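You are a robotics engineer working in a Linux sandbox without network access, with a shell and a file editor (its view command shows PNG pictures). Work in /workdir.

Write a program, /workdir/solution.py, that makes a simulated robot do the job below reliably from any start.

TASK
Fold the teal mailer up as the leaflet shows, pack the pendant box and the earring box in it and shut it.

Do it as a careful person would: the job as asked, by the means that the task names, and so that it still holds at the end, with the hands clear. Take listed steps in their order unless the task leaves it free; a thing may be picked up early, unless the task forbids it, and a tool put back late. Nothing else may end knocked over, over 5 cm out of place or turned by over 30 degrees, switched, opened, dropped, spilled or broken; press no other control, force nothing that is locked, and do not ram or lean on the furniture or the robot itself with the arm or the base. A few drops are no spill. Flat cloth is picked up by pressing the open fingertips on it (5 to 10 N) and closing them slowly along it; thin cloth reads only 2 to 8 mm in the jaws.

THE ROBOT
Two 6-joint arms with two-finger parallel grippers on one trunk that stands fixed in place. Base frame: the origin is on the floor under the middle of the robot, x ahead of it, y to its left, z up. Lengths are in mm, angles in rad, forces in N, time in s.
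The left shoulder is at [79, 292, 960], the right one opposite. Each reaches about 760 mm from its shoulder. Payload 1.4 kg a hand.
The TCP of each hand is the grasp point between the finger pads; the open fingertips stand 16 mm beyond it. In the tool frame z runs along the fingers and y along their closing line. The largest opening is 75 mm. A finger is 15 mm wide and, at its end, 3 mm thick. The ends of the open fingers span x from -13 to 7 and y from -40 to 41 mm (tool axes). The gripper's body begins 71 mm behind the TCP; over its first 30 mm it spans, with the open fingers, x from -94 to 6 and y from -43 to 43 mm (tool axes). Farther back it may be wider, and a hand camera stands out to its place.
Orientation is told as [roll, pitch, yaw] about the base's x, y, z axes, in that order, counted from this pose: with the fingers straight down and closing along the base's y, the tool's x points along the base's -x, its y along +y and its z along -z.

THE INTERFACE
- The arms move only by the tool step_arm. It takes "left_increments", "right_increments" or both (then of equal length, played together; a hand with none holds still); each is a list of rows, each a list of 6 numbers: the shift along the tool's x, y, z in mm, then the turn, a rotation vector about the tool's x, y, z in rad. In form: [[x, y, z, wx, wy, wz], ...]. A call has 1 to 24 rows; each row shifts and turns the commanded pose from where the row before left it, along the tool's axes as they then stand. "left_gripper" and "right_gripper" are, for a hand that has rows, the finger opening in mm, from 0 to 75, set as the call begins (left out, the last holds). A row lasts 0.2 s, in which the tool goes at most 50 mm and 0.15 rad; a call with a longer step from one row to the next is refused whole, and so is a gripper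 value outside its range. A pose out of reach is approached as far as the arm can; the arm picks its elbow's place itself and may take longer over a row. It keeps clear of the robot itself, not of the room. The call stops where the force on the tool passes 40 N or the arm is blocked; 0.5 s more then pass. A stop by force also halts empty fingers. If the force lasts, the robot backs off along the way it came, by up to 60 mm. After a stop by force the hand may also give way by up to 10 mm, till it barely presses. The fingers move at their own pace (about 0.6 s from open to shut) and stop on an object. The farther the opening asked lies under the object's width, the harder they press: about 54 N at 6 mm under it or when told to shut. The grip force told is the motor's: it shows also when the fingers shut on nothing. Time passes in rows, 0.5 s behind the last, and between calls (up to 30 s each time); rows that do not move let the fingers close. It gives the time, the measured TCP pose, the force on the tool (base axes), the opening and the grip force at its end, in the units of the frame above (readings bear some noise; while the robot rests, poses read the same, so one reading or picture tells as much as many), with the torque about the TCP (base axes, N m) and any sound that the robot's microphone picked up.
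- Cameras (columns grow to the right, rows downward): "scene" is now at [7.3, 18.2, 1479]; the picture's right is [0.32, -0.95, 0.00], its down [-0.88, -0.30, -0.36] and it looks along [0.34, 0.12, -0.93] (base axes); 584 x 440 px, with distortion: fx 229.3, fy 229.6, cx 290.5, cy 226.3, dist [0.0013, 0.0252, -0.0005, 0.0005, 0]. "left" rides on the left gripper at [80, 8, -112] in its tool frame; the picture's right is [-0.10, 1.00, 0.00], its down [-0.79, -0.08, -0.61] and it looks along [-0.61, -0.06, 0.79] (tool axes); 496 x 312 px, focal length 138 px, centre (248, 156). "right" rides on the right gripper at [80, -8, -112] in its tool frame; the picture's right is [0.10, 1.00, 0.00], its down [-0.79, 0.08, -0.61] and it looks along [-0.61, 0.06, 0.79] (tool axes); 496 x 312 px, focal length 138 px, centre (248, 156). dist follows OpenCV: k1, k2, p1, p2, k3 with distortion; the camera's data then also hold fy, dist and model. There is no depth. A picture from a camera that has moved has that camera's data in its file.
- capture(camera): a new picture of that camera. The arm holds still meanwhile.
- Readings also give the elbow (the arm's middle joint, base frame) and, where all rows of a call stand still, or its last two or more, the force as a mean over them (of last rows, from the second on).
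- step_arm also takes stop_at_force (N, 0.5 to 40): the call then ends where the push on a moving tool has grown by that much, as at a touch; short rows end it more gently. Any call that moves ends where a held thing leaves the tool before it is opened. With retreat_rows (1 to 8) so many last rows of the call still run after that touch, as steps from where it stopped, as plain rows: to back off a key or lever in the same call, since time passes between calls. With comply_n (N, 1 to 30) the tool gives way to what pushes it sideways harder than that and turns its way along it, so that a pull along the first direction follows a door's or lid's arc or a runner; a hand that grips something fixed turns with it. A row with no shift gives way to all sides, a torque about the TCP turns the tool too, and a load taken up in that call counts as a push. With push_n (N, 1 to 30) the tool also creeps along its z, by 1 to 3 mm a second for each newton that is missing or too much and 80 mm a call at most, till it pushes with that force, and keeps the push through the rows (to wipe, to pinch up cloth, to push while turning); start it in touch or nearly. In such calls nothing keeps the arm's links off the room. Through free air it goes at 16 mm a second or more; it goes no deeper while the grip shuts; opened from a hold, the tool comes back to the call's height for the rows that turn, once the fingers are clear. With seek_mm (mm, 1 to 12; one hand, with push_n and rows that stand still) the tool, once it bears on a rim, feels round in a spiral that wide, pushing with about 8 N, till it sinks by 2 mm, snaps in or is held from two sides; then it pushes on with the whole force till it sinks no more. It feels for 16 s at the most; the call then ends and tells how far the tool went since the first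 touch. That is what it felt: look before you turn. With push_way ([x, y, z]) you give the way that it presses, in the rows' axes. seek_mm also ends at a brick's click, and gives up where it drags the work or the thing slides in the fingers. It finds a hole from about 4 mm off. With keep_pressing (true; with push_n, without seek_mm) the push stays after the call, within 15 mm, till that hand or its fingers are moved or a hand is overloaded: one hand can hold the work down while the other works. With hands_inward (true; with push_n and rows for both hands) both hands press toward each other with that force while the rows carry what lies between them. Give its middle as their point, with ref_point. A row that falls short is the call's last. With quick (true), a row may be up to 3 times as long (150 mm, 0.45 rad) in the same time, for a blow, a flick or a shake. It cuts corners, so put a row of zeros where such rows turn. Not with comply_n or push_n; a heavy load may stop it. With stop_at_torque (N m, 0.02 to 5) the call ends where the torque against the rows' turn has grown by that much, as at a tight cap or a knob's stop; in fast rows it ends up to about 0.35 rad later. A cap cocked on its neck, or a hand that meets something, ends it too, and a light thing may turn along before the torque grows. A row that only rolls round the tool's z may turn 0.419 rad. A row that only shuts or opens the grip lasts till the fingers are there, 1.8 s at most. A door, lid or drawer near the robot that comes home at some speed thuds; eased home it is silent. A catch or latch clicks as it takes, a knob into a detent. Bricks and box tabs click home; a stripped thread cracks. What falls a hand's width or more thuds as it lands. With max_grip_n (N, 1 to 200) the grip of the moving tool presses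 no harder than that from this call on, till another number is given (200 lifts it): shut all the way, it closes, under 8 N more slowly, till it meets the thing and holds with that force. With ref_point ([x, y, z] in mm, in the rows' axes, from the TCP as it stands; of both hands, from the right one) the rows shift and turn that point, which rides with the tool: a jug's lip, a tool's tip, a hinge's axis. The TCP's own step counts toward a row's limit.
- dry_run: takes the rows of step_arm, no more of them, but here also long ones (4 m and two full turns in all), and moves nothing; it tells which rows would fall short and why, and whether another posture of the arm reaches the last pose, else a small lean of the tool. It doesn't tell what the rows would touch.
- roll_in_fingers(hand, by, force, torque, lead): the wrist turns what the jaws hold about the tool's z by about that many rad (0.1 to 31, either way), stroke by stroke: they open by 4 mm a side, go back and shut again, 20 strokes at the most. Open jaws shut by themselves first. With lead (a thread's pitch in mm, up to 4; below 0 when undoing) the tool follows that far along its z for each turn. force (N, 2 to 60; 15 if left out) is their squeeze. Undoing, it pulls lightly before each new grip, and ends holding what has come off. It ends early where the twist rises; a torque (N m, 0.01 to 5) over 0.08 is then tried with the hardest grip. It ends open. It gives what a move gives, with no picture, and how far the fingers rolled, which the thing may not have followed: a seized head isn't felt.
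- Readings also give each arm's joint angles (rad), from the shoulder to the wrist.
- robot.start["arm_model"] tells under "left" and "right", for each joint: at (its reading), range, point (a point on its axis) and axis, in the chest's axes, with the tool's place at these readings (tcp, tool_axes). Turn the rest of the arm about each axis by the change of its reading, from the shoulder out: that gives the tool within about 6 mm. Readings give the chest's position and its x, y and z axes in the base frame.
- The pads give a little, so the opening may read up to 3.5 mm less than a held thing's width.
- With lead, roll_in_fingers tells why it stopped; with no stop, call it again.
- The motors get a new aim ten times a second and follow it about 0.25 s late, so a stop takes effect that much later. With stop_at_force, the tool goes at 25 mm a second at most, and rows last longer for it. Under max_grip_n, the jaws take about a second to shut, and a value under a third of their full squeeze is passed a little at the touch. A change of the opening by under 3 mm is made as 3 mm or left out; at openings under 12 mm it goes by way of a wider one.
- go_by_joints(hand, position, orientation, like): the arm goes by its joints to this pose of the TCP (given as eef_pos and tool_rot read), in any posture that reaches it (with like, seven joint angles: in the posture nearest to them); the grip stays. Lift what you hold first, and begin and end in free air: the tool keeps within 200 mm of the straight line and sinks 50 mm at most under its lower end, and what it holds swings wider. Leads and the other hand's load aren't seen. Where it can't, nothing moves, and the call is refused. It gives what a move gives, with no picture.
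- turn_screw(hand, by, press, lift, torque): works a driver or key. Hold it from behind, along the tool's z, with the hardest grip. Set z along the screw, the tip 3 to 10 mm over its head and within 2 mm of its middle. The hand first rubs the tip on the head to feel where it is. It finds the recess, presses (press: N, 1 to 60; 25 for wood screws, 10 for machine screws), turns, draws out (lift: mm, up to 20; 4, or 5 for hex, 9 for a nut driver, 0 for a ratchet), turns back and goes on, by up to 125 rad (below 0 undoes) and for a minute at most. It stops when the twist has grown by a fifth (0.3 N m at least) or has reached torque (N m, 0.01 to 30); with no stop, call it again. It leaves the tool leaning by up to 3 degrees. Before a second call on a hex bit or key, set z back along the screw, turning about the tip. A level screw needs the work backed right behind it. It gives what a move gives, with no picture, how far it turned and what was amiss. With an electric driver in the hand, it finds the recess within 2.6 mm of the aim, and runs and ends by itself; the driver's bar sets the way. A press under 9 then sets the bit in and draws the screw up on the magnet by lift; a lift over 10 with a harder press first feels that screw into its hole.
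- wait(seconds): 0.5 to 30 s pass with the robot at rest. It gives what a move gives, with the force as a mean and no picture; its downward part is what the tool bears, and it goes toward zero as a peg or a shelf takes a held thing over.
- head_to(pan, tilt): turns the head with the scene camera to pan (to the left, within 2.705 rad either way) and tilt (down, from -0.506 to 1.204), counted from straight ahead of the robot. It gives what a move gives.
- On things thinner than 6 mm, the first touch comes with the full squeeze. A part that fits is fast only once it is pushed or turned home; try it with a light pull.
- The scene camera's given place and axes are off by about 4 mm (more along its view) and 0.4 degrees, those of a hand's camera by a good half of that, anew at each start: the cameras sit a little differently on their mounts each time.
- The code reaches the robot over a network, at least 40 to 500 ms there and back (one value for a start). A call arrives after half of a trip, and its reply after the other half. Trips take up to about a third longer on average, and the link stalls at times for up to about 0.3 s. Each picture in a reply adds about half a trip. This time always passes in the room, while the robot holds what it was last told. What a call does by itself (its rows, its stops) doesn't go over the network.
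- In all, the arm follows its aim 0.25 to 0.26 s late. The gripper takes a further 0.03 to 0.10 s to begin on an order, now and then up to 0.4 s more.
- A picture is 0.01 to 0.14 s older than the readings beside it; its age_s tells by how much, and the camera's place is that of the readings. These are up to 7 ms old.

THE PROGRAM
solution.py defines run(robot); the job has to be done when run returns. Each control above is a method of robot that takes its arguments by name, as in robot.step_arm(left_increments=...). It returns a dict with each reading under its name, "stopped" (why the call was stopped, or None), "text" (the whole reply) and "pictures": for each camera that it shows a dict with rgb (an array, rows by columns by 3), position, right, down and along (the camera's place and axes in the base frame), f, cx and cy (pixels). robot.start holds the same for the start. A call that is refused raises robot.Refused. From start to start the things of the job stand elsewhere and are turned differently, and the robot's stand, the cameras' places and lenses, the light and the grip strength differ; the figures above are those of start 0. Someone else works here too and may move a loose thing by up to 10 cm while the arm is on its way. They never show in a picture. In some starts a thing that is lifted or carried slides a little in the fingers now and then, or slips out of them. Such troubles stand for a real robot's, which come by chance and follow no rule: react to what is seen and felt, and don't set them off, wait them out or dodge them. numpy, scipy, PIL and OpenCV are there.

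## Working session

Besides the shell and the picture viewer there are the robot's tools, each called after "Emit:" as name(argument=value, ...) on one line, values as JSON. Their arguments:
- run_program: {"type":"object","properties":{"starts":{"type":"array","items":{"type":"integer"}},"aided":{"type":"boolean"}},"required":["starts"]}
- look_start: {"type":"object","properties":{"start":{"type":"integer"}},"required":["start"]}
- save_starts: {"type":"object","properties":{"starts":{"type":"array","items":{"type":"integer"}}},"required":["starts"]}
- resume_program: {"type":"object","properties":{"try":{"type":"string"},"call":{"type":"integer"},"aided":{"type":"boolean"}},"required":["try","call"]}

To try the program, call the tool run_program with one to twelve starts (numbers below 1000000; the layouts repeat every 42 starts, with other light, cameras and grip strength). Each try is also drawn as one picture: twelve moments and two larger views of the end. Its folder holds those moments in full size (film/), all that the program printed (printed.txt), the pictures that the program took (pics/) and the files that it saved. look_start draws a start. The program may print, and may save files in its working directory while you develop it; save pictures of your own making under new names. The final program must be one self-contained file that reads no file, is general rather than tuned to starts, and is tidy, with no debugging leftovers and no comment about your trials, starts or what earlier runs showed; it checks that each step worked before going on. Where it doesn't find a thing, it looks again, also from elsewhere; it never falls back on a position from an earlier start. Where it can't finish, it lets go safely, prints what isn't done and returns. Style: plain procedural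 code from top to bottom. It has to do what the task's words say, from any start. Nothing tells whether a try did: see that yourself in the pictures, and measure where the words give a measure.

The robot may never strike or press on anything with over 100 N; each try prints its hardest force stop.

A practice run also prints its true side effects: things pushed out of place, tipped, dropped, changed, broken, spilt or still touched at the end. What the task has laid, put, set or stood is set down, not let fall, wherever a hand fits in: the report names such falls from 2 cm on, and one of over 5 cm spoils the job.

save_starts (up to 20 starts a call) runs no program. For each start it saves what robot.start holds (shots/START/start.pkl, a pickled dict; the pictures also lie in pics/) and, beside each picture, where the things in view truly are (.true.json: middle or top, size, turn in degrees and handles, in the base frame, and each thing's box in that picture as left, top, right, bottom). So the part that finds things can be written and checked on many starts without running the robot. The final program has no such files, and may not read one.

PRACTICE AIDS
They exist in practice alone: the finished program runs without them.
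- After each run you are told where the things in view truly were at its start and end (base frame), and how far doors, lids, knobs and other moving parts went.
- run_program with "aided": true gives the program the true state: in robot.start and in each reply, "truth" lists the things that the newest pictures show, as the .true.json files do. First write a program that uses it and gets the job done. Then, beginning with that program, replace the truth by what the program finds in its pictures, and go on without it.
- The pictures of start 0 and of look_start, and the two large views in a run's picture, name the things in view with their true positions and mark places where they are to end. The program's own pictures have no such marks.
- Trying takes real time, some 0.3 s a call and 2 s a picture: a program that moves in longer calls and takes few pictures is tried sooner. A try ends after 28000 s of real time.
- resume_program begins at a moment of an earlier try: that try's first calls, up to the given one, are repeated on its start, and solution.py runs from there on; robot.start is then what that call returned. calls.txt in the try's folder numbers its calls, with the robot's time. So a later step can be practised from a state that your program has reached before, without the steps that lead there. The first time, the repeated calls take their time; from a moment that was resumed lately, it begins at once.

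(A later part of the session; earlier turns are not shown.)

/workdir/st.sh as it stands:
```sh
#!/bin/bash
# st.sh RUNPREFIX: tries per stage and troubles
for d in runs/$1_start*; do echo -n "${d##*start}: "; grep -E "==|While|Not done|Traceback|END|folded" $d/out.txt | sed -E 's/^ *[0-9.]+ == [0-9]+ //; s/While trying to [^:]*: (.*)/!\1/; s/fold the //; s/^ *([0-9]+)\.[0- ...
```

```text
truly, at the start (base frame, mm): teal mailer middle [279.0, 145.0, 741.0], turned -19.0 degrees; pendant box middle [486.0, -63.0, 762.0], turned -89.0 degrees; teal mailer inside top [280.0, 149.0, 743.0], turned -19.0 degrees; earring box middle [576.0, -66.0, 761.0], turned -89.0 degrees; teal mailer back wall middle [306.0, 224.0, 741.0], turned to -0.0 degrees (shut 90.0, open 0.0); teal mailer front wall middle [252.0, 67.0, 741.0], turned to 0.0 degrees (shut 90.0, open 0.0); teal mailer left outer wall middle [161.0, 186.0, 741.0], turned to -0.0 degrees (shut 90.0, open 0.0); teal mailer right outer wall middle [397.0, 105.0, 741.0], turned to -0.0 degrees (shut 90.0, open 0.0); teal mailer left back ear middle [199.0, 259.0, 741.0], turned to 0.0 degrees (shut 90.0, open 0.0); teal mailer right back ear middle [412.0, 186.0, 741.0], turned to 0.0 degrees (shut 90.0, open 0.0); teal mailer left front ear middle [146.0, 105.0, 741.0], turned to -0.0 degrees (shut 90.0, open 0.0); teal mailer lid middle [333.0, 301.0, 741.0], turned to -0.0 degrees (shut 90.0, open 0.0); teal mailer right front ear middle [359.0, 32.0, 741.0], turned to -0.0 degrees (shut 90.0, open 0.0); teal mailer right wall top middle [430.0, 93.0, 741.0], turned to -0.0 degrees (shut 90.0, open 0.0); teal mailer left lid wing middle [233.0, 335.0, 741.0], turned to 0.0 degrees (shut 90.0, open 0.0); teal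 mailer right lid wing middle [432.0, 267.0, 741.0], turned to 0.0 degrees (shut 90.0, open 0.0)
truly, at the end (base frame, mm): teal mailer left wall top middle [357.0, 166.0, 805.0], turned to 82.7 degrees (shut 90.0, open 0.0); teal mailer left outer wall middle [356.0, 170.0, 773.0], turned to 89.6 degrees (shut 90.0, open 0.0); teal mailer left inner wall middle [357.0, 163.0, 775.0], turned to 96.6 degrees (shut 90.0, open 0.0); teal mailer lid middle [371.0, 77.0, 802.0], turned to 91.5 degrees (shut 90.0, open 0.0); teal mailer front wall middle [319.0, 69.0, 773.0], turned to 89.2 degrees (shut 90.0, open 0.0); teal mailer tuck flap middle [322.0, 70.0, 772.0], turned to 88.1 degrees (shut 90.0, open 0.0); teal mailer back wall middle [421.0, 85.0, 773.0], turned to 91.2 degrees (shut 90.0, open 0.0); mailer leaflet middle [585.0, 459.0, 873.0], turned -45.0 degrees; teal mailer right wall top middle [384.0, -12.0, 805.0], turned to 82.9 degrees (shut 90.0, open 0.0); teal mailer right outer wall middle [385.0, -15.0, 773.0], turned to 89.6 degrees (shut 90.0, open 0.0); teal mailer right lid wing middle [384.0, -4.0, 779.0], turned to 89.7 degrees (shut 90.0, open 0.0); order board middle [538.0, -69.0, 746.0], turned -92.0 degrees
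truly, parts that move: teal mailer back wall turns from 90 (shut) to 0 (open) degrees: -0 at the start, -0.1 to 159.7 on the way, 91.2 at the end; teal mailer front wall turns from 90 (shut) to 0 (open) degrees: 0 at the start, 0 to 151.1 on the way, 89.2 at the end; teal mailer left outer wall turns from 90 (shut) to 0 (open) degrees: -0 at the start, -0.3 to 90.8 on the way, 89.6 at the end; teal mailer right outer wall turns from 90 (shut) to 0 (open) degrees: -0 at the start, -0.2 to 90.5 on the way, 89.6 at the end; teal mailer left back ear turns from 90 (shut) to 0 (open) degrees: 0 at the start, -68.6 to 156 on the way, 89.4 at the end; teal mailer right back ear turns from 90 (shut) to 0 (open) degrees: 0 at the start, -68.6 to 151.6 on the way, 89.5 at the end; teal mailer left front ear turns from 90 (shut) to 0 (open) degrees: -0 at the start, -43.5 to 155.7 on the way, 89.4 at the end; teal mailer lid turns from 90 (shut) to 0 (open) degrees: -0 at the start, -23.6 to 91.5 on the way, 91.5 at the end

start 200: the program ran to its end; ended at 1973 s after 969 calls; force stops 0; side effects: none; picture: runs/086_start200/film.png
truly, at the start (base frame, mm): teal mailer middle [280.0, 71.0, 741.0], turned -44.0 degrees; pendant box middle [604.0, -146.0, 762.0], turned 58.0 degrees; teal mailer inside top [282.0, 74.0, 743.0], turned -44.0 degrees; earring box middle [530.0, -95.0, 761.0], turned 58.0 degrees; teal mailer back wall middle [338.0, 131.0, 741.0], turned to -0.0 degrees (shut 90.0, open 0.0); teal mailer left back ear middle [255.0, 208.0, 741.0], turned to 0.0 degrees (shut 90.0, open 0.0); teal mailer lid middle [394.0, 189.0, 741.0], turned to -0.0 degrees (shut 90.0, open 0.0); teal mailer left outer wall middle [190.0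, 158.0, 741.0], turned to -0.0 degrees (shut 90.0, open 0.0); teal mailer left lid wing middle [318.0, 262.0, 741.0], turned to 0.0 degrees (shut 90.0, open 0.0); teal mailer right back ear middle [417.0, 52.0, 741.0], turned to 0.0 degrees (shut 90.0, open 0.0); teal mailer front wall middle [222.0, 12.0, 741.0], turned to 0.0 degrees (shut 90.0, open 0.0); teal mailer left wall top middle [165.0, 182.0, 741.0], turned to -0.0 degrees (shut 90.0, open 0.0); teal mailer right outer wall middle [370.0, -16.0, 741.0], turned to -0.0 degrees (shut 90.0, open 0.0); teal mailer right front ear middle [304.0, -66.0, 741.0], turned to -0.0 degrees (shut 90.0, open 0.0); teal mailer left front ear middle [142.0, 91.0, 741.0], turned to -0.0 degrees (shut 90.0, open 0.0); teal mailer right lid wing middle [469.0, 116.0, 741.0], turned to 0.0 degrees (shut 90.0, open 0.0)
truly, at the end (base frame, mm): teal mailer left wall top middle [392.0, 143.0, 805.0], turned to 80.2 degrees (shut 90.0, open 0.0); teal mailer left outer wall middle [391.0, 147.0, 773.0], turned to 89.6 degrees (shut 90.0, open 0.0); teal mailer left inner wall middle [394.0, 140.0, 775.0], turned to 99.0 degrees (shut 90.0, open 0.0); mailer leaflet middle [569.0, 407.0, 873.0], turned -35.0 degrees; teal mailer lid middle [424.0, 59.0, 802.0], turned to 91.5 degrees (shut 90.0, open 0.0); teal mailer front wall middle [375.0, 41.0, 773.0], turned to 89.2 degrees (shut 90.0, open 0.0); teal mailer back wall middle [471.0, 76.0, 773.0], turned to 91.2 degrees (shut 90.0, open 0.0); teal mailer right wall top middle [454.0, -26.0, 805.0], turned to 80.6 degrees (shut 90.0, open 0.0); teal mailer right outer wall middle [456.0, -29.0, 773.0], turned to 89.6 degrees (shut 90.0, open 0.0); teal mailer right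 lid wing middle [453.0, -17.0, 779.0], turned to 92.3 degrees (shut 90.0, open 0.0); order board middle [570.0, -123.0, 746.0], turned 55.0 degrees
truly, parts that move: teal mailer back wall turns from 90 (shut) to 0 (open) degrees: -0 at the start, -0.7 to 151.8 on the way, 91.2 at the end; teal mailer left back ear turns from 90 (shut) to 0 (open) degrees: 0 at the start, -47 to 150.6 on the way, 89.5 at the end; teal mailer lid turns from 90 (shut) to 0 (open) degrees: -0 at the start, -10.1 to 91.5 on the way, 91.5 at the end; teal mailer left outer wall turns from 90 (shut) to 0 (open) degrees: -0 at the start, -0.3 to 91.3 on the way, 89.6 at the end; teal mailer left lid wing turns from 90 (shut) to 0 (open) degrees: 0 at the start, -28.1 to 171.4 on the way, 95.7 at the end; teal mailer right back ear turns from 90 (shut) to 0 (open) degrees: 0 at the start, -47 to 152.4 on the way, 89.5 at the end; teal mailer front wall turns from 90 (shut) to 0 (open) degrees: 0 at the start, 0 to 160.1 on the way, 89.2 at the end; teal mailer left wall top turns from 90 (shut) to 0 (open) degrees: -0 at the start, -0.1 to 98.9 on the way, 80.2 at the end

start 172: the program ran to its end; ended at 1893 s after 891 calls; force stops 3, the hardest at 46 N; side effects: none; picture: runs/086_start172/film.png
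truly, at the start (base frame, mm): teal mailer middle [350.0, 74.0, 741.0], turned -48.0 degrees; pendant box middle [696.0, -38.0, 762.0], turned 166.0 degrees; teal mailer inside top [353.0, 76.0, 743.0], turned -48.0 degrees; earring box middle [670.0, -124.0, 761.0], turned 166.0 degrees; teal mailer right front ear middle [364.0, -65.0, 741.0], turned to -0.0 degrees (shut 90.0, open 0.0); teal mailer left outer wall middle [266.0, 167.0, 741.0], turned to -0.0 degrees (shut 90.0, open 0.0); teal mailer left back ear middle [335.0, 212.0, 741.0], turned to 0.0 degrees (shut 90.0, open 0.0); teal mailer left wall top middle [243.0, 193.0, 741.0], turned to -0.0 degrees (shut 90.0, open 0.0); teal mailer left inner wall middle [220.0, 218.0, 741.0], turned to -0.0 degrees (shut 90.0, open 0.0); teal mailer front wall middle [288.0, 18.0, 741.0], turned to 0.0 degrees (shut 90.0, open 0.0); teal mailer left front ear middle [214.0, 103.0, 741.0], turned to -0.0 degrees (shut 90.0, open 0.0); teal mailer back wall middle [412.0, 129.0, 741.0], turned to -0.0 degrees (shut 90.0, open 0.0); teal mailer right outer wall middle [433.0, -20.0, 741.0], turned to -0.0 degrees (shut 90.0, open 0.0); teal mailer right wall top middle [456.0, -46.0, 741.0], turned to -0.0 degrees (shut 90.0, open 0.0); teal mailer left lid wing middle [402.0, 261.0, 741.0], turned to 0.0 degrees (shut 90.0, open 0.0); teal mailer right inner wall middle [479.0, -71.0, 741.0], turned to -0.0 degrees (shut 90.0, open 0.0)
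truly, at the end (base frame, mm): teal mailer middle [385.0, 114.0, 741.0], turned -79.0 degrees; pendant box middle [696.0, -38.0, 762.0], turned 166.0 degrees; earring box middle [670.0, -124.0, 761.0], turned 166.0 degrees; teal mailer left lid wing middle [411.0, 226.0, 851.0], turned to -4.9 degrees (shut 90.0, open 0.0); teal mailer left wall top middle [361.0, 237.0, 799.0], turned to 31.2 degrees (shut 90.0, open 0.0); teal mailer left inner wall middle [367.0, 208.0, 811.0], turned to 73.7 degrees (shut 90.0, open 0.0); teal mailer tuck flap middle [392.0, 116.0, 916.0], turned to 22.5 degrees (shut 90.0, open 0.0); teal mailer left outer wall middle [364.0, 222.0, 769.0], turned to 59.5 degrees (shut 90.0, open 0.0); teal mailer left front ear middle [336.0, 197.0, 774.0], turned to 88.5 degrees (shut 90.0, open 0.0); teal mailer lid middle [429.0, 123.0, 850.0], turned to 31.9 degrees (shut 90.0, open 0.0); teal mailer front wall middle [331.0, 104.0, 773.0], turned to 83.4 degrees (shut 90.0, open 0.0); teal mailer back wall middle [441.0, 125.0, 773.0], turned to 79.6 degrees (shut 90.0, open 0.0); teal mailer right lid wing middle [448.0, 19.0, 850.0], turned to 0.1 degrees (shut 90.0, open 0.0); teal mailer right inner wall middle [421.0, -75.0, 749.0], turned to 12.1 degrees (shut 90.0, open 0.0); mailer leaflet middle [622.0, 428.0, 873.0], turned -48.0 degrees; teal mailer right wall top middle [414.0, -43.0, 742.0], turned to 0.9 degrees (shut 90.0, open 0.0)
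truly, parts that move: teal mailer right front ear turns from 90 (shut) to 0 (open) degrees: -0 at the start, -69.8 to 145.9 on the way, 36.3 at the end; teal mailer left outer wall turns from 90 (shut) to 0 (open) degrees: -0 at the start, -0.3 to 107.7 on the way, 59.5 at the end; teal mailer left back ear turns from 90 (shut) to 0 (open) degrees: 0 at the start, -56.2 to 154.3 on the way, 87 at the end; teal mailer left wall top turns from 90 (shut) to 0 (open) degrees: -0 at the start, -6 to 69.4 on the way, 31.2 at the end; teal mailer left inner wall turns from 90 (shut) to 0 (open) degrees: -0 at the start, -2.5 to 123.7 on the way, 73.7 at the end; teal mailer front wall turns from 90 (shut) to 0 (open) degrees: 0 at the start, 0 to 158.6 on the way, 83.4 at the end; teal mailer left front ear turns from 90 (shut) to 0 (open) degrees: -0 at the start, -69.8 to 151.1 on the way, 88.5 at the end; teal mailer back wall turns from 90 (shut) to 0 (open) degrees: -0 at the start, -0.1 to 156.2 on the way, 79.6 at the end

start 177: the program ran to its end; ended at 1650 s after 822 calls; force stops 0; side effects: none; picture: runs/086_start177/film.png
truly, at the start (base frame, mm): teal mailer middle [311.0, 123.0, 741.0], turned -55.0 degrees; pendant box middle [586.0, -140.0, 762.0], turned -39.0 degrees; teal mailer inside top [314.0, 125.0, 743.0], turned -55.0 degrees; earring box middle [646.0, -73.0, 761.0], turned -39.0 degrees; teal mailer back wall middle [379.0, 171.0, 741.0], turned to -0.0 degrees (shut 90.0, open 0.0); teal mailer left outer wall middle [239.0, 225.0, 741.0], turned to -0.0 degrees (shut 90.0, open 0.0); teal mailer front wall middle [244.0, 75.0, 741.0], turned to 0.0 degrees (shut 90.0, open 0.0); teal mailer left back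 ear middle [313.0, 262.0, 741.0], turned to 0.0 degrees (shut 90.0, open 0.0); teal mailer left front ear middle [179.0, 168.0, 741.0], turned to -0.0 degrees (shut 90.0, open 0.0); teal mailer left wall top middle [219.0, 253.0, 741.0], turned to -0.0 degrees (shut 90.0, open 0.0); teal mailer left inner wall middle [199.0, 281.0, 741.0], turned to -0.0 degrees (shut 90.0, open 0.0); teal mailer lid middle [445.0, 218.0, 741.0], turned to -0.0 degrees (shut 90.0, open 0.0); teal mailer right outer wall middle [383.0, 21.0, 741.0], turned to -0.0 degrees (shut 90.0, open 0.0); teal mailer right back ear middle [443.0, 78.0, 741.0], turned to 0.0 degrees (shut 90.0, open 0.0); teal mailer left lid wing middle [384.0, 304.0, 741.0], turned to 0.0 degrees (shut 90.0, open 0.0); teal mailer right front ear middle [309.0, -16.0, 741.0], turned to -0.0 degrees (shut 90.0, open 0.0)
truly, at the end (base frame, mm): teal mailer left wall top middle [411.0, 136.0, 805.0], turned to 77.4 degrees (shut 90.0, open 0.0); teal mailer left outer wall middle [411.0, 140.0, 773.0], turned to 89.7 degrees (shut 90.0, open 0.0); teal mailer left inner wall middle [412.0, 133.0, 775.0], turned to 101.8 degrees (shut 90.0, open 0.0); teal mailer lid middle [425.0, 47.0, 802.0], turned to 91.5 degrees (shut 90.0, open 0.0); teal mailer front wall middle [374.0, 39.0, 773.0], turned to 89.2 degrees (shut 90.0, open 0.0); teal mailer right wall top middle [438.0, -42.0, 805.0], turned to 80.9 degrees (shut 90.0, open 0.0); teal mailer right outer wall middle [439.0, -45.0, 773.0], turned to 89.6 degrees (shut 90.0, open 0.0); teal mailer back wall middle [475.0, 55.0, 773.0], turned to 91.2 degrees (shut 90.0, open 0.0); teal mailer right lid wing middle [439.0, -32.0, 779.0], turned to 94.1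 degrees (shut 90.0, open 0.0); mailer leaflet middle [686.0, 360.0, 873.0], turned -44.0 degrees; order board middle [616.0, -106.0, 746.0], turned -42.0 degrees
truly, parts that move: teal mailer back wall turns from 90 (shut) to 0 (open) degrees: -0 at the start, -0.1 to 154.4 on the way, 91.2 at the end; teal mailer left outer wall turns from 90 (shut) to 0 (open) degrees: -0 at the start, -0.2 to 94 on the way, 89.7 at the end; teal mailer front wall turns from 90 (shut) to 0 (open) degrees: 0 at the start, 0 to 159.6 on the way, 89.2 at the end; teal mailer left back ear turns from 90 (shut) to 0 (open) degrees: 0 at the start, -51.1 to 168.3 on the way, 89.5 at the end; teal mailer left front ear turns from 90 (shut) to 0 (open) degrees: -0 at the start, -73 to 152.4 on the way, 89.5 at the end; teal mailer left wall top turns from 90 (shut) to 0 (open) degrees: -0 at the start, -0 to 83.7 on the way, 77.4 at the end; teal mailer left inner wall turns from 90 (shut) to 0 (open) degrees: -0 at the start, -0.1 to 111.1 on the way, 101.8 at the end; teal mailer lid turns from 90 (shut) to 0 (open) degrees: -0 at the start, -10.4 to 91.5 on the way, 91.5 at the end

start 181: the program ran to its end; ended at 1382 s after 829 calls; force stops 0; side effects: none; picture: runs/086_start181/film.png
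truly, at the start (base frame, mm): teal mailer middle [375.0, 57.0, 741.0], turned -65.0 degrees; pendant box middle [712.0, -126.0, 762.0], turned 7.0 degrees; teal mailer inside top [378.0, 58.0, 743.0], turned -65.0 degrees; earring box middle [706.0, -36.0, 761.0], turned 7.0 degrees; teal mailer left outer wall middle [321.0, 170.0, 741.0], turned to -0.0 degrees (shut 90.0, open 0.0); teal mailer left back ear middle [400.0, 193.0, 741.0], turned to 0.0 degrees (shut 90.0, open 0.0); teal mailer left wall top middle [306.0, 201.0, 741.0], turned to -0.0 degrees (shut 90.0, open 0.0); teal mailer left inner wall middle [292.0, 232.0, 741.0], turned to -0.0 degrees (shut 90.0, open 0.0); teal mailer left front ear middle [253.0, 123.0, 741.0], turned to -0.0 degrees (shut 90.0, open 0.0); teal mailer back wall middle [450.0, 92.0, 741.0], turned to -0.0 degrees (shut 90.0, open 0.0); teal mailer left lid wing middle [478.0, 222.0, 741.0], turned to 0.0 degrees (shut 90.0, open 0.0); teal mailer front wall middle [300.0, 21.0, 741.0], turned to 0.0 degrees (shut 90.0, open 0.0); teal mailer lid middle [523.0, 127.0, 741.0], turned to -0.0 degrees (shut 90.0, open 0.0); teal mailer right back ear middle [496.0, -10.0, 741.0], turned to 0.0 degrees (shut 90.0, open 0.0); teal mailer right outer wall middle [428.0, -57.0, 741.0], turned to -0.0 degrees (shut 90.0, open 0.0); teal mailer tuck flap middle [594.0, 160.0, 741.0], turned to -0.0 degrees (shut 90.0, open 0.0)
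truly, at the end (base frame, mm): teal mailer middle [426.0, 62.0, 741.0], turned -87.0 degrees; pendant box middle [712.0, -126.0, 762.0], turned 7.0 degrees; earring box middle [439.0, 23.0, 752.0], turned -2.0 degrees; teal mailer left lid wing middle [477.0, 170.0, 854.0], turned to -5.1 degrees (shut 90.0, open 0.0); teal mailer left wall top middle [422.0, 153.0, 805.0], turned to 82.4 degrees (shut 90.0, open 0.0); teal mailer left outer wall middle [422.0, 156.0, 773.0], turned to 89.6 degrees (shut 90.0, open 0.0); teal mailer left inner wall middle [422.0, 149.0, 775.0], turned to 96.9 degrees (shut 90.0, open 0.0); teal mailer tuck flap middle [483.0, 65.0, 932.0], turned to 0.1 degrees (shut 90.0, open 0.0); teal mailer lid middle [480.0, 65.0, 854.0], turned to -1.1 degrees (shut 90.0, open 0.0); teal mailer front wall middle [374.0, 60.0, 773.0], turned to 89.1 degrees (shut 90.0, open 0.0); teal mailer right lid wing middle [485.0, -40.0, 854.0], turned to 0.1 degrees (shut 90.0, open 0.0); teal mailer right wall top middle [430.0, -28.0, 805.0], turned to 79.5 degrees (shut 90.0, open 0.0); mailer leaflet middle [613.0, 434.0, 873.0], turned -44.0 degrees; teal mailer right outer wall middle [430.0, -31.0, 773.0], turned to 89.6 degrees (shut 90.0, open 0.0); teal mailer back wall middle [478.0, 65.0, 773.0], turned to 89.2 degrees (shut 90.0, open 0.0); teal mailer right inner wall middle [430.0, -24.0, 775.0], turned to 99.7 degrees (shut 90.0, open 0.0)
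truly, parts that move: teal mailer left outer wall turns from 90 (shut) to 0 (open) degrees: -0 at the start, -0.2 to 90.4 on the way, 89.6 at the end; teal mailer left back ear turns from 90 (shut) to 0 (open) degrees: 0 at the start, -54.2 to 157.5 on the way, 89.5 at the end; teal mailer left wall top turns from 90 (shut) to 0 (open) degrees: -0 at the start, -0 to 98.6 on the way, 82.4 at the end; teal mailer left inner wall turns from 90 (shut) to 0 (open) degrees: -0 at the start, -0 to 109.9 on the way, 96.9 at the end; teal mailer left front ear turns from 90 (shut) to 0 (open) degrees: -0 at the start, -74.1 to 146 on the way, 89.4 at the end; teal mailer back wall turns from 90 (shut) to 0 (open) degrees: -0 at the start, -0.1 to 155.6 on the way, 89.2 at the end; teal mailer left lid wing turns from 90 (shut) to 0 (open) degrees: 0 at the start, -27.4 to 36.1 on the way, -5.1 at the end; teal mailer front wall turns from 90 (shut) to 0 (open) degrees: 0 at the start, 0 to 159.9 on the way, 89.1 at the end

start 187: the program ran to its end; ended at 1641 s after 908 calls; force stops 0; side effects: none; picture: runs/086_start187/film.png
truly, at the start (base frame, mm): teal mailer middle [351.0, 82.0, 741.0], turned -61.0 degrees; pendant box middle [647.0, -109.0, 762.0], turned -115.0 degrees; teal mailer inside top [354.0, 84.0, 743.0], turned -61.0 degrees; earring box middle [727.0, -151.0, 761.0], turned -115.0 degrees; teal mailer right front ear middle [334.0, -56.0, 741.0], turned to -0.0 degrees (shut 90.0, open 0.0); teal mailer right inner wall middle [444.0, -88.0, 741.0], turned to -0.0 degrees (shut 90.0, open 0.0); teal mailer right wall top middle [428.0, -58.0, 741.0], turned to -0.0 degrees (shut 90.0, open 0.0); teal mailer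 left outer wall middle [291.0, 191.0, 741.0], turned to -0.0 degrees (shut 90.0, open 0.0); teal mailer right outer wall middle [411.0, -28.0, 741.0], turned to -0.0 degrees (shut 90.0, open 0.0); teal mailer left wall top middle [274.0, 222.0, 741.0], turned to -0.0 degrees (shut 90.0, open 0.0); teal mailer left front ear middle [225.0, 141.0, 741.0], turned to -0.0 degrees (shut 90.0, open 0.0); teal mailer left back ear middle [368.0, 220.0, 741.0], turned to 0.0 degrees (shut 90.0, open 0.0); teal mailer left inner wall middle [257.0, 252.0, 741.0], turned to -0.0 degrees (shut 90.0, open 0.0); teal mailer front wall middle [279.0, 42.0, 741.0], turned to 0.0 degrees (shut 90.0, open 0.0); teal mailer back wall middle [424.0, 122.0, 741.0], turned to -0.0 degrees (shut 90.0, open 0.0); teal mailer left lid wing middle [444.0, 253.0, 741.0], turned to 0.0 degrees (shut 90.0, open 0.0)
truly, at the end (base frame, mm): teal mailer left wall top middle [422.0, 105.0, 805.0], turned to 81.9 degrees (shut 90.0, open 0.0); teal mailer left outer wall middle [422.0, 109.0, 773.0], turned to 89.6 degrees (shut 90.0, open 0.0); teal mailer right wall top middle [465.0, -70.0, 805.0], turned to 82.6 degrees (shut 90.0, open 0.0); teal mailer right outer wall middle [466.0, -73.0, 773.0], turned to 89.6 degrees (shut 90.0, open 0.0); teal mailer right inner wall middle [464.0, -66.0, 775.0], turned to 96.7 degrees (shut 90.0, open 0.0); teal mailer lid middle [444.0, 18.0, 802.0], turned to 91.4 degrees (shut 90.0, open 0.0); teal mailer front wall middle [393.0, 6.0, 773.0], turned to 89.2 degrees (shut 90.0, open 0.0); mailer leaflet middle [683.0, 287.0, 873.0], turned -58.0 degrees
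truly, parts that move: teal mailer right front ear turns from 90 (shut) to 0 (open) degrees: -0 at the start, -54.8 to 155.2 on the way, 89.4 at the end; teal mailer right inner wall turns from 90 (shut) to 0 (open) degrees: -0 at the start, -0.6 to 110.5 on the way, 96.7 at the end; teal mailer right wall top turns from 90 (shut) to 0 (open) degrees: -0 at the start, -4.3 to 99.4 on the way, 82.6 at the end; teal mailer left outer wall turns from 90 (shut) to 0 (open) degrees: -0 at the start, -4.6 to 90.5 on the way, 89.6 at the end; teal mailer right outer wall turns from 90 (shut) to 0 (open) degrees: -0 at the start, -1.2 to 90.4 on the way, 89.6 at the end; teal mailer left wall top turns from 90 (shut) to 0 (open) degrees: -0 at the start, -4.4 to 97.2 on the way, 81.9 at the end; teal mailer left front ear turns from 90 (shut) to 0 (open) degrees: -0 at the start, -54.8 to 162.5 on the way, 89.5 at the end; teal mailer left back ear turns from 90 (shut) to 0 (open) degrees: 0 at the start, -58.8 to 148.4 on the way, 89.4 at the end

start 192: the program ran to its end; ended at 2024 s after 928 calls; force stops 0; side effects: none; picture: runs/086_start192/film.png
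truly, at the start (base frame, mm): teal mailer middle [329.0, 103.0, 741.0], turned -39.0 degrees; pendant box middle [666.0, -120.0, 762.0], turned 34.0 degrees; teal mailer inside top [331.0, 106.0, 743.0], turned -39.0 degrees; earring box middle [619.0, -43.0, 761.0], turned 34.0 degrees; teal mailer left outer wall middle [232.0, 181.0, 741.0], turned to -0.0 degrees (shut 90.0, open 0.0); teal mailer left back ear middle [293.0, 237.0, 741.0], turned to 0.0 degrees (shut 90.0, open 0.0); teal mailer back wall middle [381.0, 167.0, 741.0], turned to -0.0 degrees (shut 90.0, open 0.0); teal mailer left wall top middle [205.0, 203.0, 741.0], turned to -0.0 degrees (shut 90.0, open 0.0); teal mailer left front ear middle [190.0, 110.0, 741.0], turned to -0.0 degrees (shut 90.0, open 0.0); teal mailer left inner wall middle [178.0, 225.0, 741.0], turned to -0.0 degrees (shut 90.0, open 0.0); teal mailer front wall middle [277.0, 38.0, 741.0], turned to 0.0 degrees (shut 90.0, open 0.0); teal mailer left lid wing middle [351.0, 296.0, 741.0], turned to 0.0 degrees (shut 90.0, open 0.0); teal mailer lid middle [432.0, 230.0, 741.0], turned to -0.0 degrees (shut 90.0, open 0.0); teal mailer right back ear middle [468.0, 95.0, 741.0], turned to 0.0 degrees (shut 90.0, open 0.0); teal mailer right outer wall middle [426.0, 24.0, 741.0], turned to -0.0 degrees (shut 90.0, open 0.0); teal mailer right front ear middle [365.0, -32.0, 741.0], turned to -0.0 degrees (shut 90.0, open 0.0)
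truly, at the end (base frame, mm): teal mailer middle [436.0, 41.0, 741.0], turned -79.0 degrees; pendant box middle [437.0, -2.0, 753.0], turned 5.0 degrees; teal mailer inside top [440.0, 42.0, 743.0], turned -79.0 degrees; earring box middle [430.0, 79.0, 752.0], turned 10.0 degrees; teal mailer left lid wing middle [437.0, 148.0, 845.0], turned to -4.9 degrees (shut 90.0, open 0.0); teal mailer left wall top middle [408.0, 184.0, 781.0], turned to 49.1 degrees (shut 90.0, open 0.0); teal mailer left inner wall middle [413.0, 157.0, 796.0], turned to 72.6 degrees (shut 90.0, open 0.0); teal mailer left outer wall middle [413.0, 158.0, 760.0], turned to 34.7 degrees (shut 90.0, open 0.0); mailer leaflet middle [535.0, 440.0, 873.0], turned -41.0 degrees; teal mailer tuck flap middle [403.0, 35.0, 869.0], turned to 84.8 degrees (shut 90.0, open 0.0); teal mailer lid middle [456.0, 45.0, 844.0], turned to 36.7 degrees (shut 90.0, open 0.0); teal mailer right lid wing middle [454.0, -40.0, 830.0], turned to 87.6 degrees (shut 90.0, open 0.0); teal mailer right wall top middle [453.0, -47.0, 805.0], turned to 81.6 degrees (shut 90.0, open 0.0); teal mailer front wall middle [385.0, 31.0, 773.0], turned to 88.8 degrees (shut 90.0, open 0.0); teal mailer right outer wall middle [454.0, -51.0, 773.0], turned to 89.6 degrees (shut 90.0, open 0.0); teal mailer back wall middle [486.0, 51.0, 773.0], turned to 90.6 degrees (shut 90.0, open 0.0)
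truly, parts that move: teal mailer left outer wall turns from 90 (shut) to 0 (open) degrees: -0 at the start, -0.2 to 91.4 on the way, 34.7 at the end; teal mailer left back ear turns from 90 (shut) to 0 (open) degrees: 0 at the start, -58.4 to 154.7 on the way, 86.2 at the end; teal mailer back wall turns from 90 (shut) to 0 (open) degrees: -0 at the start, -0.3 to 156.6 on the way, 90.6 at the end; teal mailer left wall top turns from 90 (shut) to 0 (open) degrees: -0 at the start, -0 to 75.9 on the way, 49.1 at the end; teal mailer left front ear turns from 90 (shut) to 0 (open) degrees: -0 at the start, -74.6 to 153.5 on the way, 85.9 at the end; teal mailer left inner wall turns from 90 (shut) to 0 (open) degrees: -0 at the start, -0 to 109.9 on the way, 72.6 at the end; teal mailer front wall turns from 90 (shut) to 0 (open) degrees: 0 at the start, 0 to 160.1 on the way, 88.8 at the end; teal mailer left lid wing turns from 90 (shut) to 0 (open) degrees: 0 at the start, -27.7 to 45.9 on the way, -4.9 at the end

start 201: the program ran to its end; ended at 1777 s after 966 calls; force stops 0; side effects: none; picture: runs/086_start201/film.png
truly, at the start (base frame, mm): teal mailer middle [357.0, 122.0, 741.0], turned -47.0 degrees; pendant box middle [653.0, -26.0, 762.0], turned 148.0 degrees; teal mailer inside top [360.0, 125.0, 743.0], turned -47.0 degrees; earring box middle [602.0, -99.0, 761.0], turned 148.0 degrees; teal mailer left back ear middle [339.0, 260.0, 741.0], turned to 0.0 degrees (shut 90.0, open 0.0); teal mailer left outer wall middle [271.0, 213.0, 741.0], turned to -0.0 degrees (shut 90.0, open 0.0); teal mailer left wall top middle [247.0, 238.0, 741.0], turned to -0.0 degrees (shut 90.0, open 0.0); teal mailer right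 front ear middle [375.0, -16.0, 741.0], turned to -0.0 degrees (shut 90.0, open 0.0); teal mailer back wall middle [417.0, 179.0, 741.0], turned to -0.0 degrees (shut 90.0, open 0.0); teal mailer left inner wall middle [224.0, 263.0, 741.0], turned to -0.0 degrees (shut 90.0, open 0.0); teal mailer left lid wing middle [404.0, 311.0, 741.0], turned to 0.0 degrees (shut 90.0, open 0.0); teal mailer left front ear middle [220.0, 148.0, 741.0], turned to -0.0 degrees (shut 90.0, open 0.0); teal mailer lid middle [476.0, 235.0, 741.0], turned to -0.0 degrees (shut 90.0, open 0.0); teal mailer front wall middle [297.0, 65.0, 741.0], turned to 0.0 degrees (shut 90.0, open 0.0); teal mailer right outer wall middle [443.0, 31.0, 741.0], turned to -0.0 degrees (shut 90.0, open 0.0); teal mailer right wall top middle [467.0, 6.0, 741.0], turned to -0.0 degrees (shut 90.0, open 0.0)
truly, at the end (base frame, mm): teal mailer left wall top middle [368.0, 135.0, 805.0], turned to 81.7 degrees (shut 90.0, open 0.0); teal mailer left outer wall middle [367.0, 138.0, 773.0], turned to 89.6 degrees (shut 90.0, open 0.0); teal mailer left inner wall middle [370.0, 132.0, 775.0], turned to 97.6 degrees (shut 90.0, open 0.0); teal mailer lid middle [416.0, 59.0, 802.0], turned to 91.5 degrees (shut 90.0, open 0.0); mailer leaflet middle [579.0, 465.0, 873.0], turned -42.0 degrees; teal mailer back wall middle [459.0, 85.0, 773.0], turned to 91.2 degrees (shut 90.0, open 0.0); teal mailer tuck flap middle [374.0, 33.0, 772.0], turned to 88.1 degrees (shut 90.0, open 0.0); teal mailer front wall middle [372.0, 31.0, 773.0], turned to 89.2 degrees (shut 90.0, open 0.0); teal mailer right wall top middle [463.0, -18.0, 805.0], turned to 80.4 degrees (shut 90.0, open 0.0); teal mailer right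 outer wall middle [465.0, -21.0, 773.0], turned to 89.6 degrees (shut 90.0, open 0.0); teal mailer right lid wing middle [460.0, -9.0, 779.0], turned to 92.6 degrees (shut 90.0, open 0.0)
truly, parts that move: teal mailer left back ear turns from 90 (shut) to 0 (open) degrees: 0 at the start, -56.6 to 147 on the way, 89.5 at the end; teal mailer left outer wall turns from 90 (shut) to 0 (open) degrees: -0 at the start, -0.2 to 90.4 on the way, 89.6 at the end; teal mailer left wall top turns from 90 (shut) to 0 (open) degrees: -0 at the start, -0 to 99.1 on the way, 81.7 at the end; teal mailer right front ear turns from 90 (shut) to 0 (open) degrees: -0 at the start, -44.2 to 156.5 on the way, 89.5 at the end; teal mailer back wall turns from 90 (shut) to 0 (open) degrees: -0 at the start, -0.1 to 156.2 on the way, 91.2 at the end; teal mailer left inner wall turns from 90 (shut) to 0 (open) degrees: -0 at the start, -0 to 110.4 on the way, 97.6 at the end; teal mailer left lid wing turns from 90 (shut) to 0 (open) degrees: 0 at the start, -28 to 170 on the way, 95.5 at the end; teal mailer left front ear turns from 90 (shut) to 0 (open) degrees: -0 at the start, -44.2 to 150.2 on the way, 89.4 at the end

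start 206: the program ran to its end; ended at 1977 s after 1051 calls; force stops 2, the hardest at 40 N; side effects: none; picture: runs/086_start206/film.png
truly, at the start (base frame, mm): teal mailer middle [400.0, 17.0, 741.0], turned -20.0 degrees; pendant box middle [659.0, -139.0, 762.0], turned 124.0 degrees; teal mailer inside top [401.0, 21.0, 743.0], turned -20.0 degrees; earring box middle [582.0, -185.0, 761.0], turned 124.0 degrees; teal mailer left back ear middle [322.0, 132.0, 741.0], turned to 0.0 degrees (shut 90.0, open 0.0); teal mailer left outer wall middle [282.0, 60.0, 741.0], turned to -0.0 degrees (shut 90.0, open 0.0); teal mailer left wall top middle [249.0, 71.0, 741.0], turned to -0.0 degrees (shut 90.0, open 0.0); teal mailer back wall middle [428.0, 95.0, 741.0], turned to -0.0 degrees (shut 90.0, open 0.0); teal mailer left inner wall middle [217.0, 83.0, 741.0], turned to -0.0 degrees (shut 90.0, open 0.0); teal mailer left lid wing middle [357.0, 207.0, 741.0], turned to 0.0 degrees (shut 90.0, open 0.0); teal mailer left front ear middle [266.0, -21.0, 741.0], turned to -0.0 degrees (shut 90.0, open 0.0); teal mailer lid middle [456.0, 172.0, 741.0], turned to -0.0 degrees (shut 90.0, open 0.0); teal mailer front wall middle [371.0, -61.0, 741.0], turned to 0.0 degrees (shut 90.0, open 0.0); teal mailer right back ear middle [533.0, 55.0, 741.0], turned to 0.0 degrees (shut 90.0, open 0.0); teal mailer tuck flap middle [482.0, 245.0, 741.0], turned to -0.0 degrees (shut 90.0, open 0.0); teal mailer right outer wall middle [517.0, -26.0, 741.0], turned to -0.0 degrees (shut 90.0, open 0.0)
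truly, at the end (base frame, mm): teal mailer left wall top middle [440.0, 146.0, 805.0], turned to 81.6 degrees (shut 90.0, open 0.0); teal mailer left outer wall middle [440.0, 149.0, 773.0], turned to 89.6 degrees (shut 90.0, open 0.0); mailer leaflet middle [572.0, 427.0, 873.0], turned -41.0 degrees; teal mailer lid middle [455.0, 57.0, 802.0], turned to 91.5 degrees (shut 90.0, open 0.0); teal mailer front wall middle [404.0, 48.0, 773.0], turned to 89.2 degrees (shut 90.0, open 0.0); teal mailer tuck flap middle [407.0, 49.0, 772.0], turned to 88.1 degrees (shut 90.0, open 0.0); teal mailer right wall top middle [470.0, -32.0, 805.0], turned to 82.2 degrees (shut 90.0, open 0.0); teal mailer right outer wall middle [470.0, -36.0, 773.0], turned to 89.6 degrees (shut 90.0, open 0.0); teal mailer right inner wall middle [469.0, -29.0, 775.0], turned to 97.0 degrees (shut 90.0, open 0.0); order board middle [622.0, -162.0, 746.0], turned 121.0 degrees
truly, parts that move: teal mailer left back ear turns from 90 (shut) to 0 (open) degrees: 0 at the start, -29 to 146.4 on the way, 89.4 at the end; teal mailer left outer wall turns from 90 (shut) to 0 (open) degrees: -0 at the start, -0.9 to 94.4 on the way, 89.6 at the end; teal mailer left wall top turns from 90 (shut) to 0 (open) degrees: -0 at the start, -3.9 to 97.7 on the way, 81.6 at the end; teal mailer back wall turns from 90 (shut) to 0 (open) degrees: -0 at the start, -0.4 to 148.7 on the way, 91.2 at the end; teal mailer left inner wall turns from 90 (shut) to 0 (open) degrees: -0 at the start, -0 to 110.2 on the way, 97.7 at the end; teal mailer left lid wing turns from 90 (shut) to 0 (open) degrees: 0 at the start, -28.1 to 168.3 on the way, 94.3 at the end; teal mailer left front ear turns from 90 (shut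) to 0 (open) degrees: -0 at the start, -65.7 to 144 on the way, 89.4 at the end; teal mailer lid turns from 90 (shut) to 0 (open) degrees: -0 at the start, -8.4 to 91.5 on the way, 91.5 at the end
```

```bash
cd /workdir && ./st.sh 086 2>&1 | cut -c1-220 | tail -30; for s in 172 181 192; do echo "== $s"; cat runs/086_start$s/printed.txt | grep -v "^ *[0-9]*\.[0-9] \|peek" | cut -c1-160 | tail -12; done
```

```text
169: fmab sb*2 riw liw llw fw*2 !front_wall_does fw bw*2 fllw st*2 lbe lfe*2 rbe rfe !no_free_way_for rfe rlw*2 rrw*2 fb pb*7 tf llw rlw sl*3 Tmifpas thc END1636
172: fmab sb*2 riw liw llw fw*3 bw*2 fllw st*2 lbe lfe rbe rfe rlw !mailer_has_been rlw*2 !a_hand_met_some rlw !a_pose_was_out_ rlw*2 !hands_cannot_ge rlw !hands_cannot_ge rlw !hands_cannot_ge rlw !a_hand_met_some rlw !a
177: fmab sb*2 riw liw llw fw*3 bw*2 fllw st*2 lbe*2 lfe rbe rfe rlw*2 rrw frlw rrw fb pb*2 !a_hand_met_some pb tf llw rlw sl*3 Tmifpas thc END1647
181: fmab sb riw liw llw fw*4 bw*2 fllw st*2 lbe lfe rbe rfe rlw*2 rrw*2 fb pb !pendant_box_has pb*2 !pendant_box_has pb !pendant_box_has pb !no_room_for_rig pb !no_room_for_rig pb !no_room_for_rig pb !no_room_for_rig pb
187: fmab sb*2 riw liw llw fw*3 bw*2 fllw st*2 lbe lfe rbe rfe rlw lbe rlw*2 !a_pose_was_out_ rlw rrw*2 fb pb*2 tf llw rlw !mailer_has_been rlw sl*3 Tmifpas thc END1640
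192: fmab sb*2 riw liw llw fw*3 bw*2 fllw st*2 lbe lfe rbe rfe rlw*2 rrw*2 fb pb*2 tf llw rlw !mailer_has_been rlw sl !lid_does_not_fo sl !hands_cannot_ge sl !hands_cannot_ge sl !hands_cannot_ge sl !hands_cannot_ge sl !h
193: fmab sb*2 riw liw llw fw*2 bw*4 fllw st*2 lbe lfe rbe rfe rlw*2 !mailer_has_been rlw !a_hand_met_some rlw rrw*2 fb pb*2 tf llw*2 rlw sl*3 Tmifpas thc END1736
195: fmab sb*3 riw liw llw fw*3 !a_hand_met_some fw !a_hand_met_some fw bw*2 fllw st*2 lbe lfe rbe rfe rlw*2 rrw*2 fb pb*2 tf llw rlw !hands_cannot_ge rlw !hands_cannot_ge rlw !hands_cannot_ge rlw sl*3 Tmifpas thc END174
198: fmab sb*2 riw liw llw fw*3 bw*2 fllw st*2 lbe lfe rbe rfe rlw*2 rrw*2 fb pb*2 tf llw rlw sl*3 Tmifpas thc END1723
200: fmab sb*2 riw liw llw fw*2 bw*2 !a_hand_met_some fllw*2 st*2 lbe lfe*2 rbe rfe rlw*2 rrw*2 fb pb*2 tf llw rlw sl*3 Tmifpas thc END1970
201: fmab sb*2 riw liw llw fw*3 bw*2 fllw st*2 lbe lfe rbe rfe rlw*2 rrw*2 fb pb*3 !pendant_box_was pb !pendant_box_was pb !pendant_box_was pb*4 tf llw rlw sl*3 Tmifpas thc END1776
206: fmab sb*2 riw liw llw fw*2 !a_hand_met_some fw*2 !front_wall_does fw !a_hand_met_some fw bw*2 fllw st*2 lbe lfe rbe rfe rlw*2 rrw*2 fb pb*2 tf llw rlw sl*3 Tmifpas thc END1975
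== 172
== 181
== 192
```

```bash
cd /workdir && grep -n "" runs/086_start192/out.txt | sed -n '/roll the left wall/,$p' | cut -c1-170 | grep -v "shutting\|plan .* work" | head -120
```

```text
149: 883.0 == 450 roll the left wall
151: 921.6 pin right (35 -11 1|y82 l12>-100) [-0.3, -1.1, 19.3] dz -2.4 roll -0.4
152: 929.6 push left (-174 0 5|y115 l65>-145) (-147 0 42|y109 l55>-176) (-95 0 51|y90 l53>-177)
153: 939.8    got (-173 -1 4|y115 l64>-146)(-144 11 48|y109 l57>-174)(-93 -1 50|y91 l54>-177) [2.6, 3.9, -1.4]
154:         peek lfe 96 lbe 94 low 91 liw 16
155: 946.0   look 242/316 lfe 86 lbe 86 low 48  
156: 946.0 == 482 roll the left wall
159: 972.6 pin right (134 0 -0|y7 l10>14) [-3.3, 1.2, 24.3] dz -2.7 roll -0.9
160: 979.9 push left (-40 81 80|y93 l64>166) (-40 74 82|y61 l60>162) (-40 61 84|y61 l51>157)
161: 990.9    got (-39 80 79|y93 l65>166)(-39 72 82|y62 l61>161)(-39 60 87|y61 l51>157) [-5.7, -0.1, 0.8]
162:         peek bw 89
163: 998.0   look 188/234 bw 91  
165:1010.2 push left (4 -64 48|y19 l50>-143) (4 -62 48|y30 l47>-117) (4 -57 49|y14 l53>-146)
166:1020.6    got (4 -64 47|y19 l50>-143)(7 -60 49|y30 l48>-118)(0 -55 47|y14 l52>-145) [-0.7, 0.6, 0.0]
167:         peek fw 90
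168:1027.3   look 184/231  off [0.2 2.2 0.2] 
170:1037.9   look 102/142 lfe 88 low 46 at 424,42,741,-87 t0 off [-3.   1.2  0.2] WRONG riw 16(12)
171:1037.9 bite left [ 0.2 27.7  0.5  0.5 37.9] [60.  60.  60.  58.  54.  53.  48.  37.  26.  10.5]
172:         peek lfe 90 lbe 90 low 90 lwt 22 liw 35
173:         peek bw 89 lwt 74 liw 89
174:1061.8 squeezed 8.6 31.8 (-92 2 14|y90 l28>-89) [0.8, -0.4, -0.2]
175:         peek lwt 70 liw 110
176:1066.3 seating 7 15 11.6 18.7 (-92 -4 11|y90 l26>-75) [-1.0, 6.5, 11.9]
177:         peek lwt 74 liw 106
178:1069.5 seating -3 8 9.5 28.8 (-95 -18 4|y90 l23>-96) [5.5, -7.8, 5.0]
179:         peek row -1 at 420,42,742,-85 t0
180:1073.0 seating 10 22 13.0 23.7 (-93 -19 4|y90 l23>-69) [4.3, 8.5, 17.9]
181:1076.7 seating -4 7 9.2 38.1 (-95 -19 3|y90 l23>-98) [5.5, -9.4, 9.1]
182:         peek lwt 73 liw 107 row -4 rwt 3
183:1080.6 seating 13 30 15.7 33.5 (-93 -18 4|y90 l24>-63) [2.6, 12.2, 19.9]
184:         peek lwt 75 liw 105 row -0
185:1084.5 seating -4 6 9.5 28.5 (-94 -18 3|y90 l23>-98) [6.0, -7.5, 8.9]
186:         peek row -3
187:1088.7 seating 15 38 17.3 35.7 (-92 -18 5|y89 l25>-60) [1.7, 15.5, 19.6]
188:         peek row 0 at 421,40,742,-85 t0
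189:1092.9 seating 0 6 9.2 9.1 (-93 -17 4|y90 l23>-91) [2.1, -3.4, 6.8]
190:         peek lwt 73 liw 107
191:1096.0 seating 9 12 12.7 16.0 (-91 -18 4|y90 l23>-71) [-0.2, 7.1, 14.4]
192:1102.7   look 212/241 at 425,40,741,-87 t0 off [-0.7  3.8  0.1] WRONG lwt 82(72) liw 99(107) riw 17(12)
193:1102.7   look 211/239   WRONG lwt 81(72) liw 99(107) riw 17(12)
194:1102.7 == 574 roll the right wall
195:1113.8   look 287/327 l -1 at 428,40,741,-84 t0  WRONG lwt 81(72) liw 99(107)
197:1129.4   look 134/146   WRONG lwt 81(72) liw 99(107)
198:1136.3 clamp left (-62 -52 34|y-0 l1>160) [-0.7, 0.9, 0.2] 2.4 35.7
199:1143.5   look 121/157 rwt 1  WRONG lwt 81(72) liw 99(107)
200:1143.5 push right (177 1 5|y61 l60>-30) (150 1 42|y36 l40>-30) (98 1 53|y42 l45>-29)
201:1155.9    got (176 -1 4|y61 l60>-31)(146 4 47|y37 l42>-31)(97 -3 53|y42 l45>-29) [-0.3, -3.0, 1.6]
202:         peek bw 86 low 87 lwt 56 liw 92 rfe 90 rbe 90 row 90 riw 16 at 430,40,742,-83 t1
203:1161.6   look 171/238 rfe 87 rbe 83 row 47 at 429,42,741,-83 t0  WRONG lwt 81(56) liw 99(92)
204:1161.6 == 603 roll the right wall
208:1178.3   look 74/147 fw 87 lfe 86 lbe 86 low 52 lwt 44 liw 63 at 439,44,741,-87 t0  WRONG low 90(52) lwt 81(44) liw 99(63)
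209:1186.8 clamp left (-36 -51 42|y-1 l43>-178) [0.3, 0.4, 3.2] 2.7 35.2
210:1192.0   look 93/132 fw 88 low 47  WRONG low 90(47) lwt 81(44) liw 99(63)
211:1192.0 bite right [ 0.3 21.  -0.5 -1.  37.5] [60.  60.  60.  58.  54.  53.  48.  37.  26.  10.5]
212:         peek rfe 90 rbe 90 row 90 rwt 16 riw 35 at 441,46,741,-86 t0
213:         peek rwt 96 riw 66
214:1214.2 squeezed 14.3 10.5 (88 1 15|y90 l22>-87) [-1.0, -1.8, 3.6]
215:         peek rwt 69 riw 108
216:1217.3 squeezed 8.4 41.3 (89 1 15|y90 l22>-88) [-3.4, -1.8, 2.0]
217:1221.0 seating 7 15 11.6 18.4 (90 -3 12|y90 l21>-108) [0.6, -5.5, 16.1]
218:         peek rwt 79 riw 101
219:1221.0 SOUND heard: click
220:1224.1 seating -3 8 8.9 25.3 (95 -12 4|y90 l19>-85) [1.2, 4.9, 4.0]
221:         peek rwt 82 riw 98 at 439,43,742,-86 t0
222:1230.2   look 120/199 bw 88 at 444,45,743,-85 t1  WRONG low 90(47) lwt 81(44) liw 99(63)
223:1230.2 == 642 find the boxes
224:1243.2    spot pendant box 0.5 [ 664.7 -116.9  763.6] ([666.0, -120.0, 762.0], 34.0, 0)
225:1253.6    spot earring box 0.5 [618.7 -40.9 763. ] ([619.0, -43.0, 761.0], 34.0, 0)
226:1253.6 == 652 pack the boxes
227:1253.6 grip pendant box 10.2 right [  1.5  -1.8 -44.    0.   -0. ]
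228:1260.2    spot pendant box 0.5 [ 665.7 -118.6  763.9] ([666.0, -120.0, 762.0], 34.0, 0)
229:1267.5 pick pendant box [  1.5  -1.8 -44.    0.   -0. ] [2.1 1.9 1. ] [1.9, 0.8, 2.0] 50.8 27.1
230:1269.5 put pendant box 9.4 (34 -1 20|y89 l33>-98)
231:1275.5   look 146/187 at 444,46,741,-85 t0  WRONG low 90(47) lwt 81(44) liw 99(63)
232:1281.6    down [-0.1 -3.6 -1.1] [-1.8, -2.9, 2.3] 50.8
233:1285.4    spot pendant box 0.3 [449.8  11.5 750.4] ([448.0, 7.0, 753.0], 3.0, 0)
234:1285.4 == 669 pack the boxes
235:1285.4 grip earring box 10.5 right [  0.2   2.4 -35.9   0.3  -0.1]
236:1292.8    spot earring box 0.4 [620.8 -39.  760.3] ([619.0, -43.0, 761.0], 34.0, 0)
237:1300.0 pick earring box [  0.2   2.4 -35.9   0.3  -0.1] [0.7 3.3 0.1] [3.2, 0.1, 3.1] 47.0 28.2
238:1302.0 put earring box 11.5 (-39 1 15|y96 l31>-73)
239:1308.7   look 148/191   WRONG low 90(47) lwt 81(44) liw 99(63)
240:1314.8    down [-2.5 -3.7 -3. ] [0.8, 2.0, 5.5] 47.0
241:1318.7    spot earring box 0.3 [442.   85.5 749.5] ([440.0, 81.0, 752.0], 10.0, 0)
242:1318.7 == 686 fold the tuck flap
244:1329.9   look 101/141   WRONG low 90(47) lwt 81(44) liw 99(63)
245:1339.0 clamp right (38 -51 41|y-180 l40>-4) [-2.6, -2.3, 1.8] 2.7 36.1
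246:1349.3   look 31/57 at 449,46,742,-86 t1  WRONG low 90(47) liw 99(63)
247:1349.3 fork left [-0.7 61.6 62.  25.8 54. ] (-53 62 190|y-178 l61>179) (-54 47 180|y149 l72>-158)
248:1367.0    got (-53 62 160|y120 l88>-154) (-54 66 159|y122 l88>-152) [-3.7, 1.3, 4.8] 2.7 14.1
249:         peek bw 83 l -9 tf 101 at 451,45,742,-87 t0
250:1373.1   look 128/211 bw 88 l -1 tf 55  WRONG lfe 90(86) lwt 81(44) liw 99(63)
251:1373.1 == 712 fold the left lid wing
253:1386.3   look 31/79  off [-5.6  3.8 -1.1] WRONG lfe 90(86) low 90(47) lwt 81(44) liw 99(63)
254:1386.3 push left (-115 70 105|y15 l68>174) (-99 23 107|y45 l59>-177) (-48 47 113|y83 l64>-146)
255:1397.1    got (-117 70 105|y16 l68>174)(-100 29 108|y43 l60>-176)(-54 57 117|y82 l65>-143) [1.2, 3.1, 3.9]
256:         peek fw 91 bw 90 l 14 tf 52 liw 64 llw 2 at 438,48,745,-84 t3
257:1403.8   look 85/184 l 6 liw 63 llw 4 off [-0.7  1.6 -0.7] WRONG l -1(6) tf 59(52) low 90(46) lwt 81(44) liw 99(63) llw 148(4)
258:1403.8 == 728 fold the right lid wing
261:1421.5   look 63/103 tf 54 low 46 llw 2 at 416,24,741,-24 t0 off [-4.1  4.9 -0.3] WRONG l 0(5) tf 59(54) low 90(46) lwt 81(43) liw 99(62) llw 148(2)
262:While trying to fold the right lid wing: the mailer has been moved.
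263:1426.8   look 171/250  off [-1.2  5.4  0.2] WRONG low 90(46) lwt 81(43) liw 99(62) llw 148(1)
264:1439.3   look 120/177   WRONG lwt 81(43) liw 99(62) llw 148(1) rlw -6(-1)
265:1439.3 == 743 fold the right lid wing
271:1439.3 slide [435.  50. -79.] [407.8  49.2 -62.2] -99
272:1439.3 haul left 1.4
273:1478.6   look 29/93  off [-5.4 10.6 -2.6] WRONG liw 99(62) llw 148(1) rlw -5(-1)
274:1488.3 clamp left (36 -53 32|y-0 l8>-171) [3.7, -3.0, 5.4] 2.4 36.1
275:1492.0   look 61/115 fw 90 l 4 at 438,39,743,-78 t1 off [ 0.2  2.5 -1. ] WRONG low 90(46) liw 99(62) llw 148(1)
278:1509.1   look 85/179 at 437,39,741,-78 t0  WRONG low 90(46) lwt 81(43) liw 99(62) llw 148(0)
279:1518.6 clamp left (-38 -49 41|y-1 l39>-176) [-0.3, 0.8, 3.9] 2.7 35.6
280:1526.5   look 96/149 at 440,39,743,-79 t1  WRONG low 90(45) lwt 81(44) liw 99(63) llw 152(0)
281:1526.5 push right (116 63 101|y64 l82>-9) (101 17 99|y35 l86>-29) (48 40 108|y50 l71>-41)
282:1538.4    got (118 63 102|y63 l82>-9)(103 14 103|y34 l86>-28)(51 43 115|y48 l72>-42) [-1.4, -0.2, -2.9]
283:         peek l -2 rlw 153 at 436,41,742,-77 t1
284:1544.9   look 182/319 bw 88 l 2 llw -0 rlw 86 at 438,42,742,-78 t1  WRONG low 90(45) lwt 81(44) liw 99(63) llw 152(-0)
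285:1544.9 == 782 shut the lid
287:1564.0   look 72/104  off [-2.4  2.5 -0.8] WRONG low 90(45) liw 99(63) llw 153(-0)
288:1567.7 prop left (5 58 36|y70 l74>163)
289:1575.2   look 52/75 low 43 at 436,40,741,-78 t0 off [-0.3  5.  -1. ] WRONG low 90(43) liw 99(63) llw 153(-0)
```

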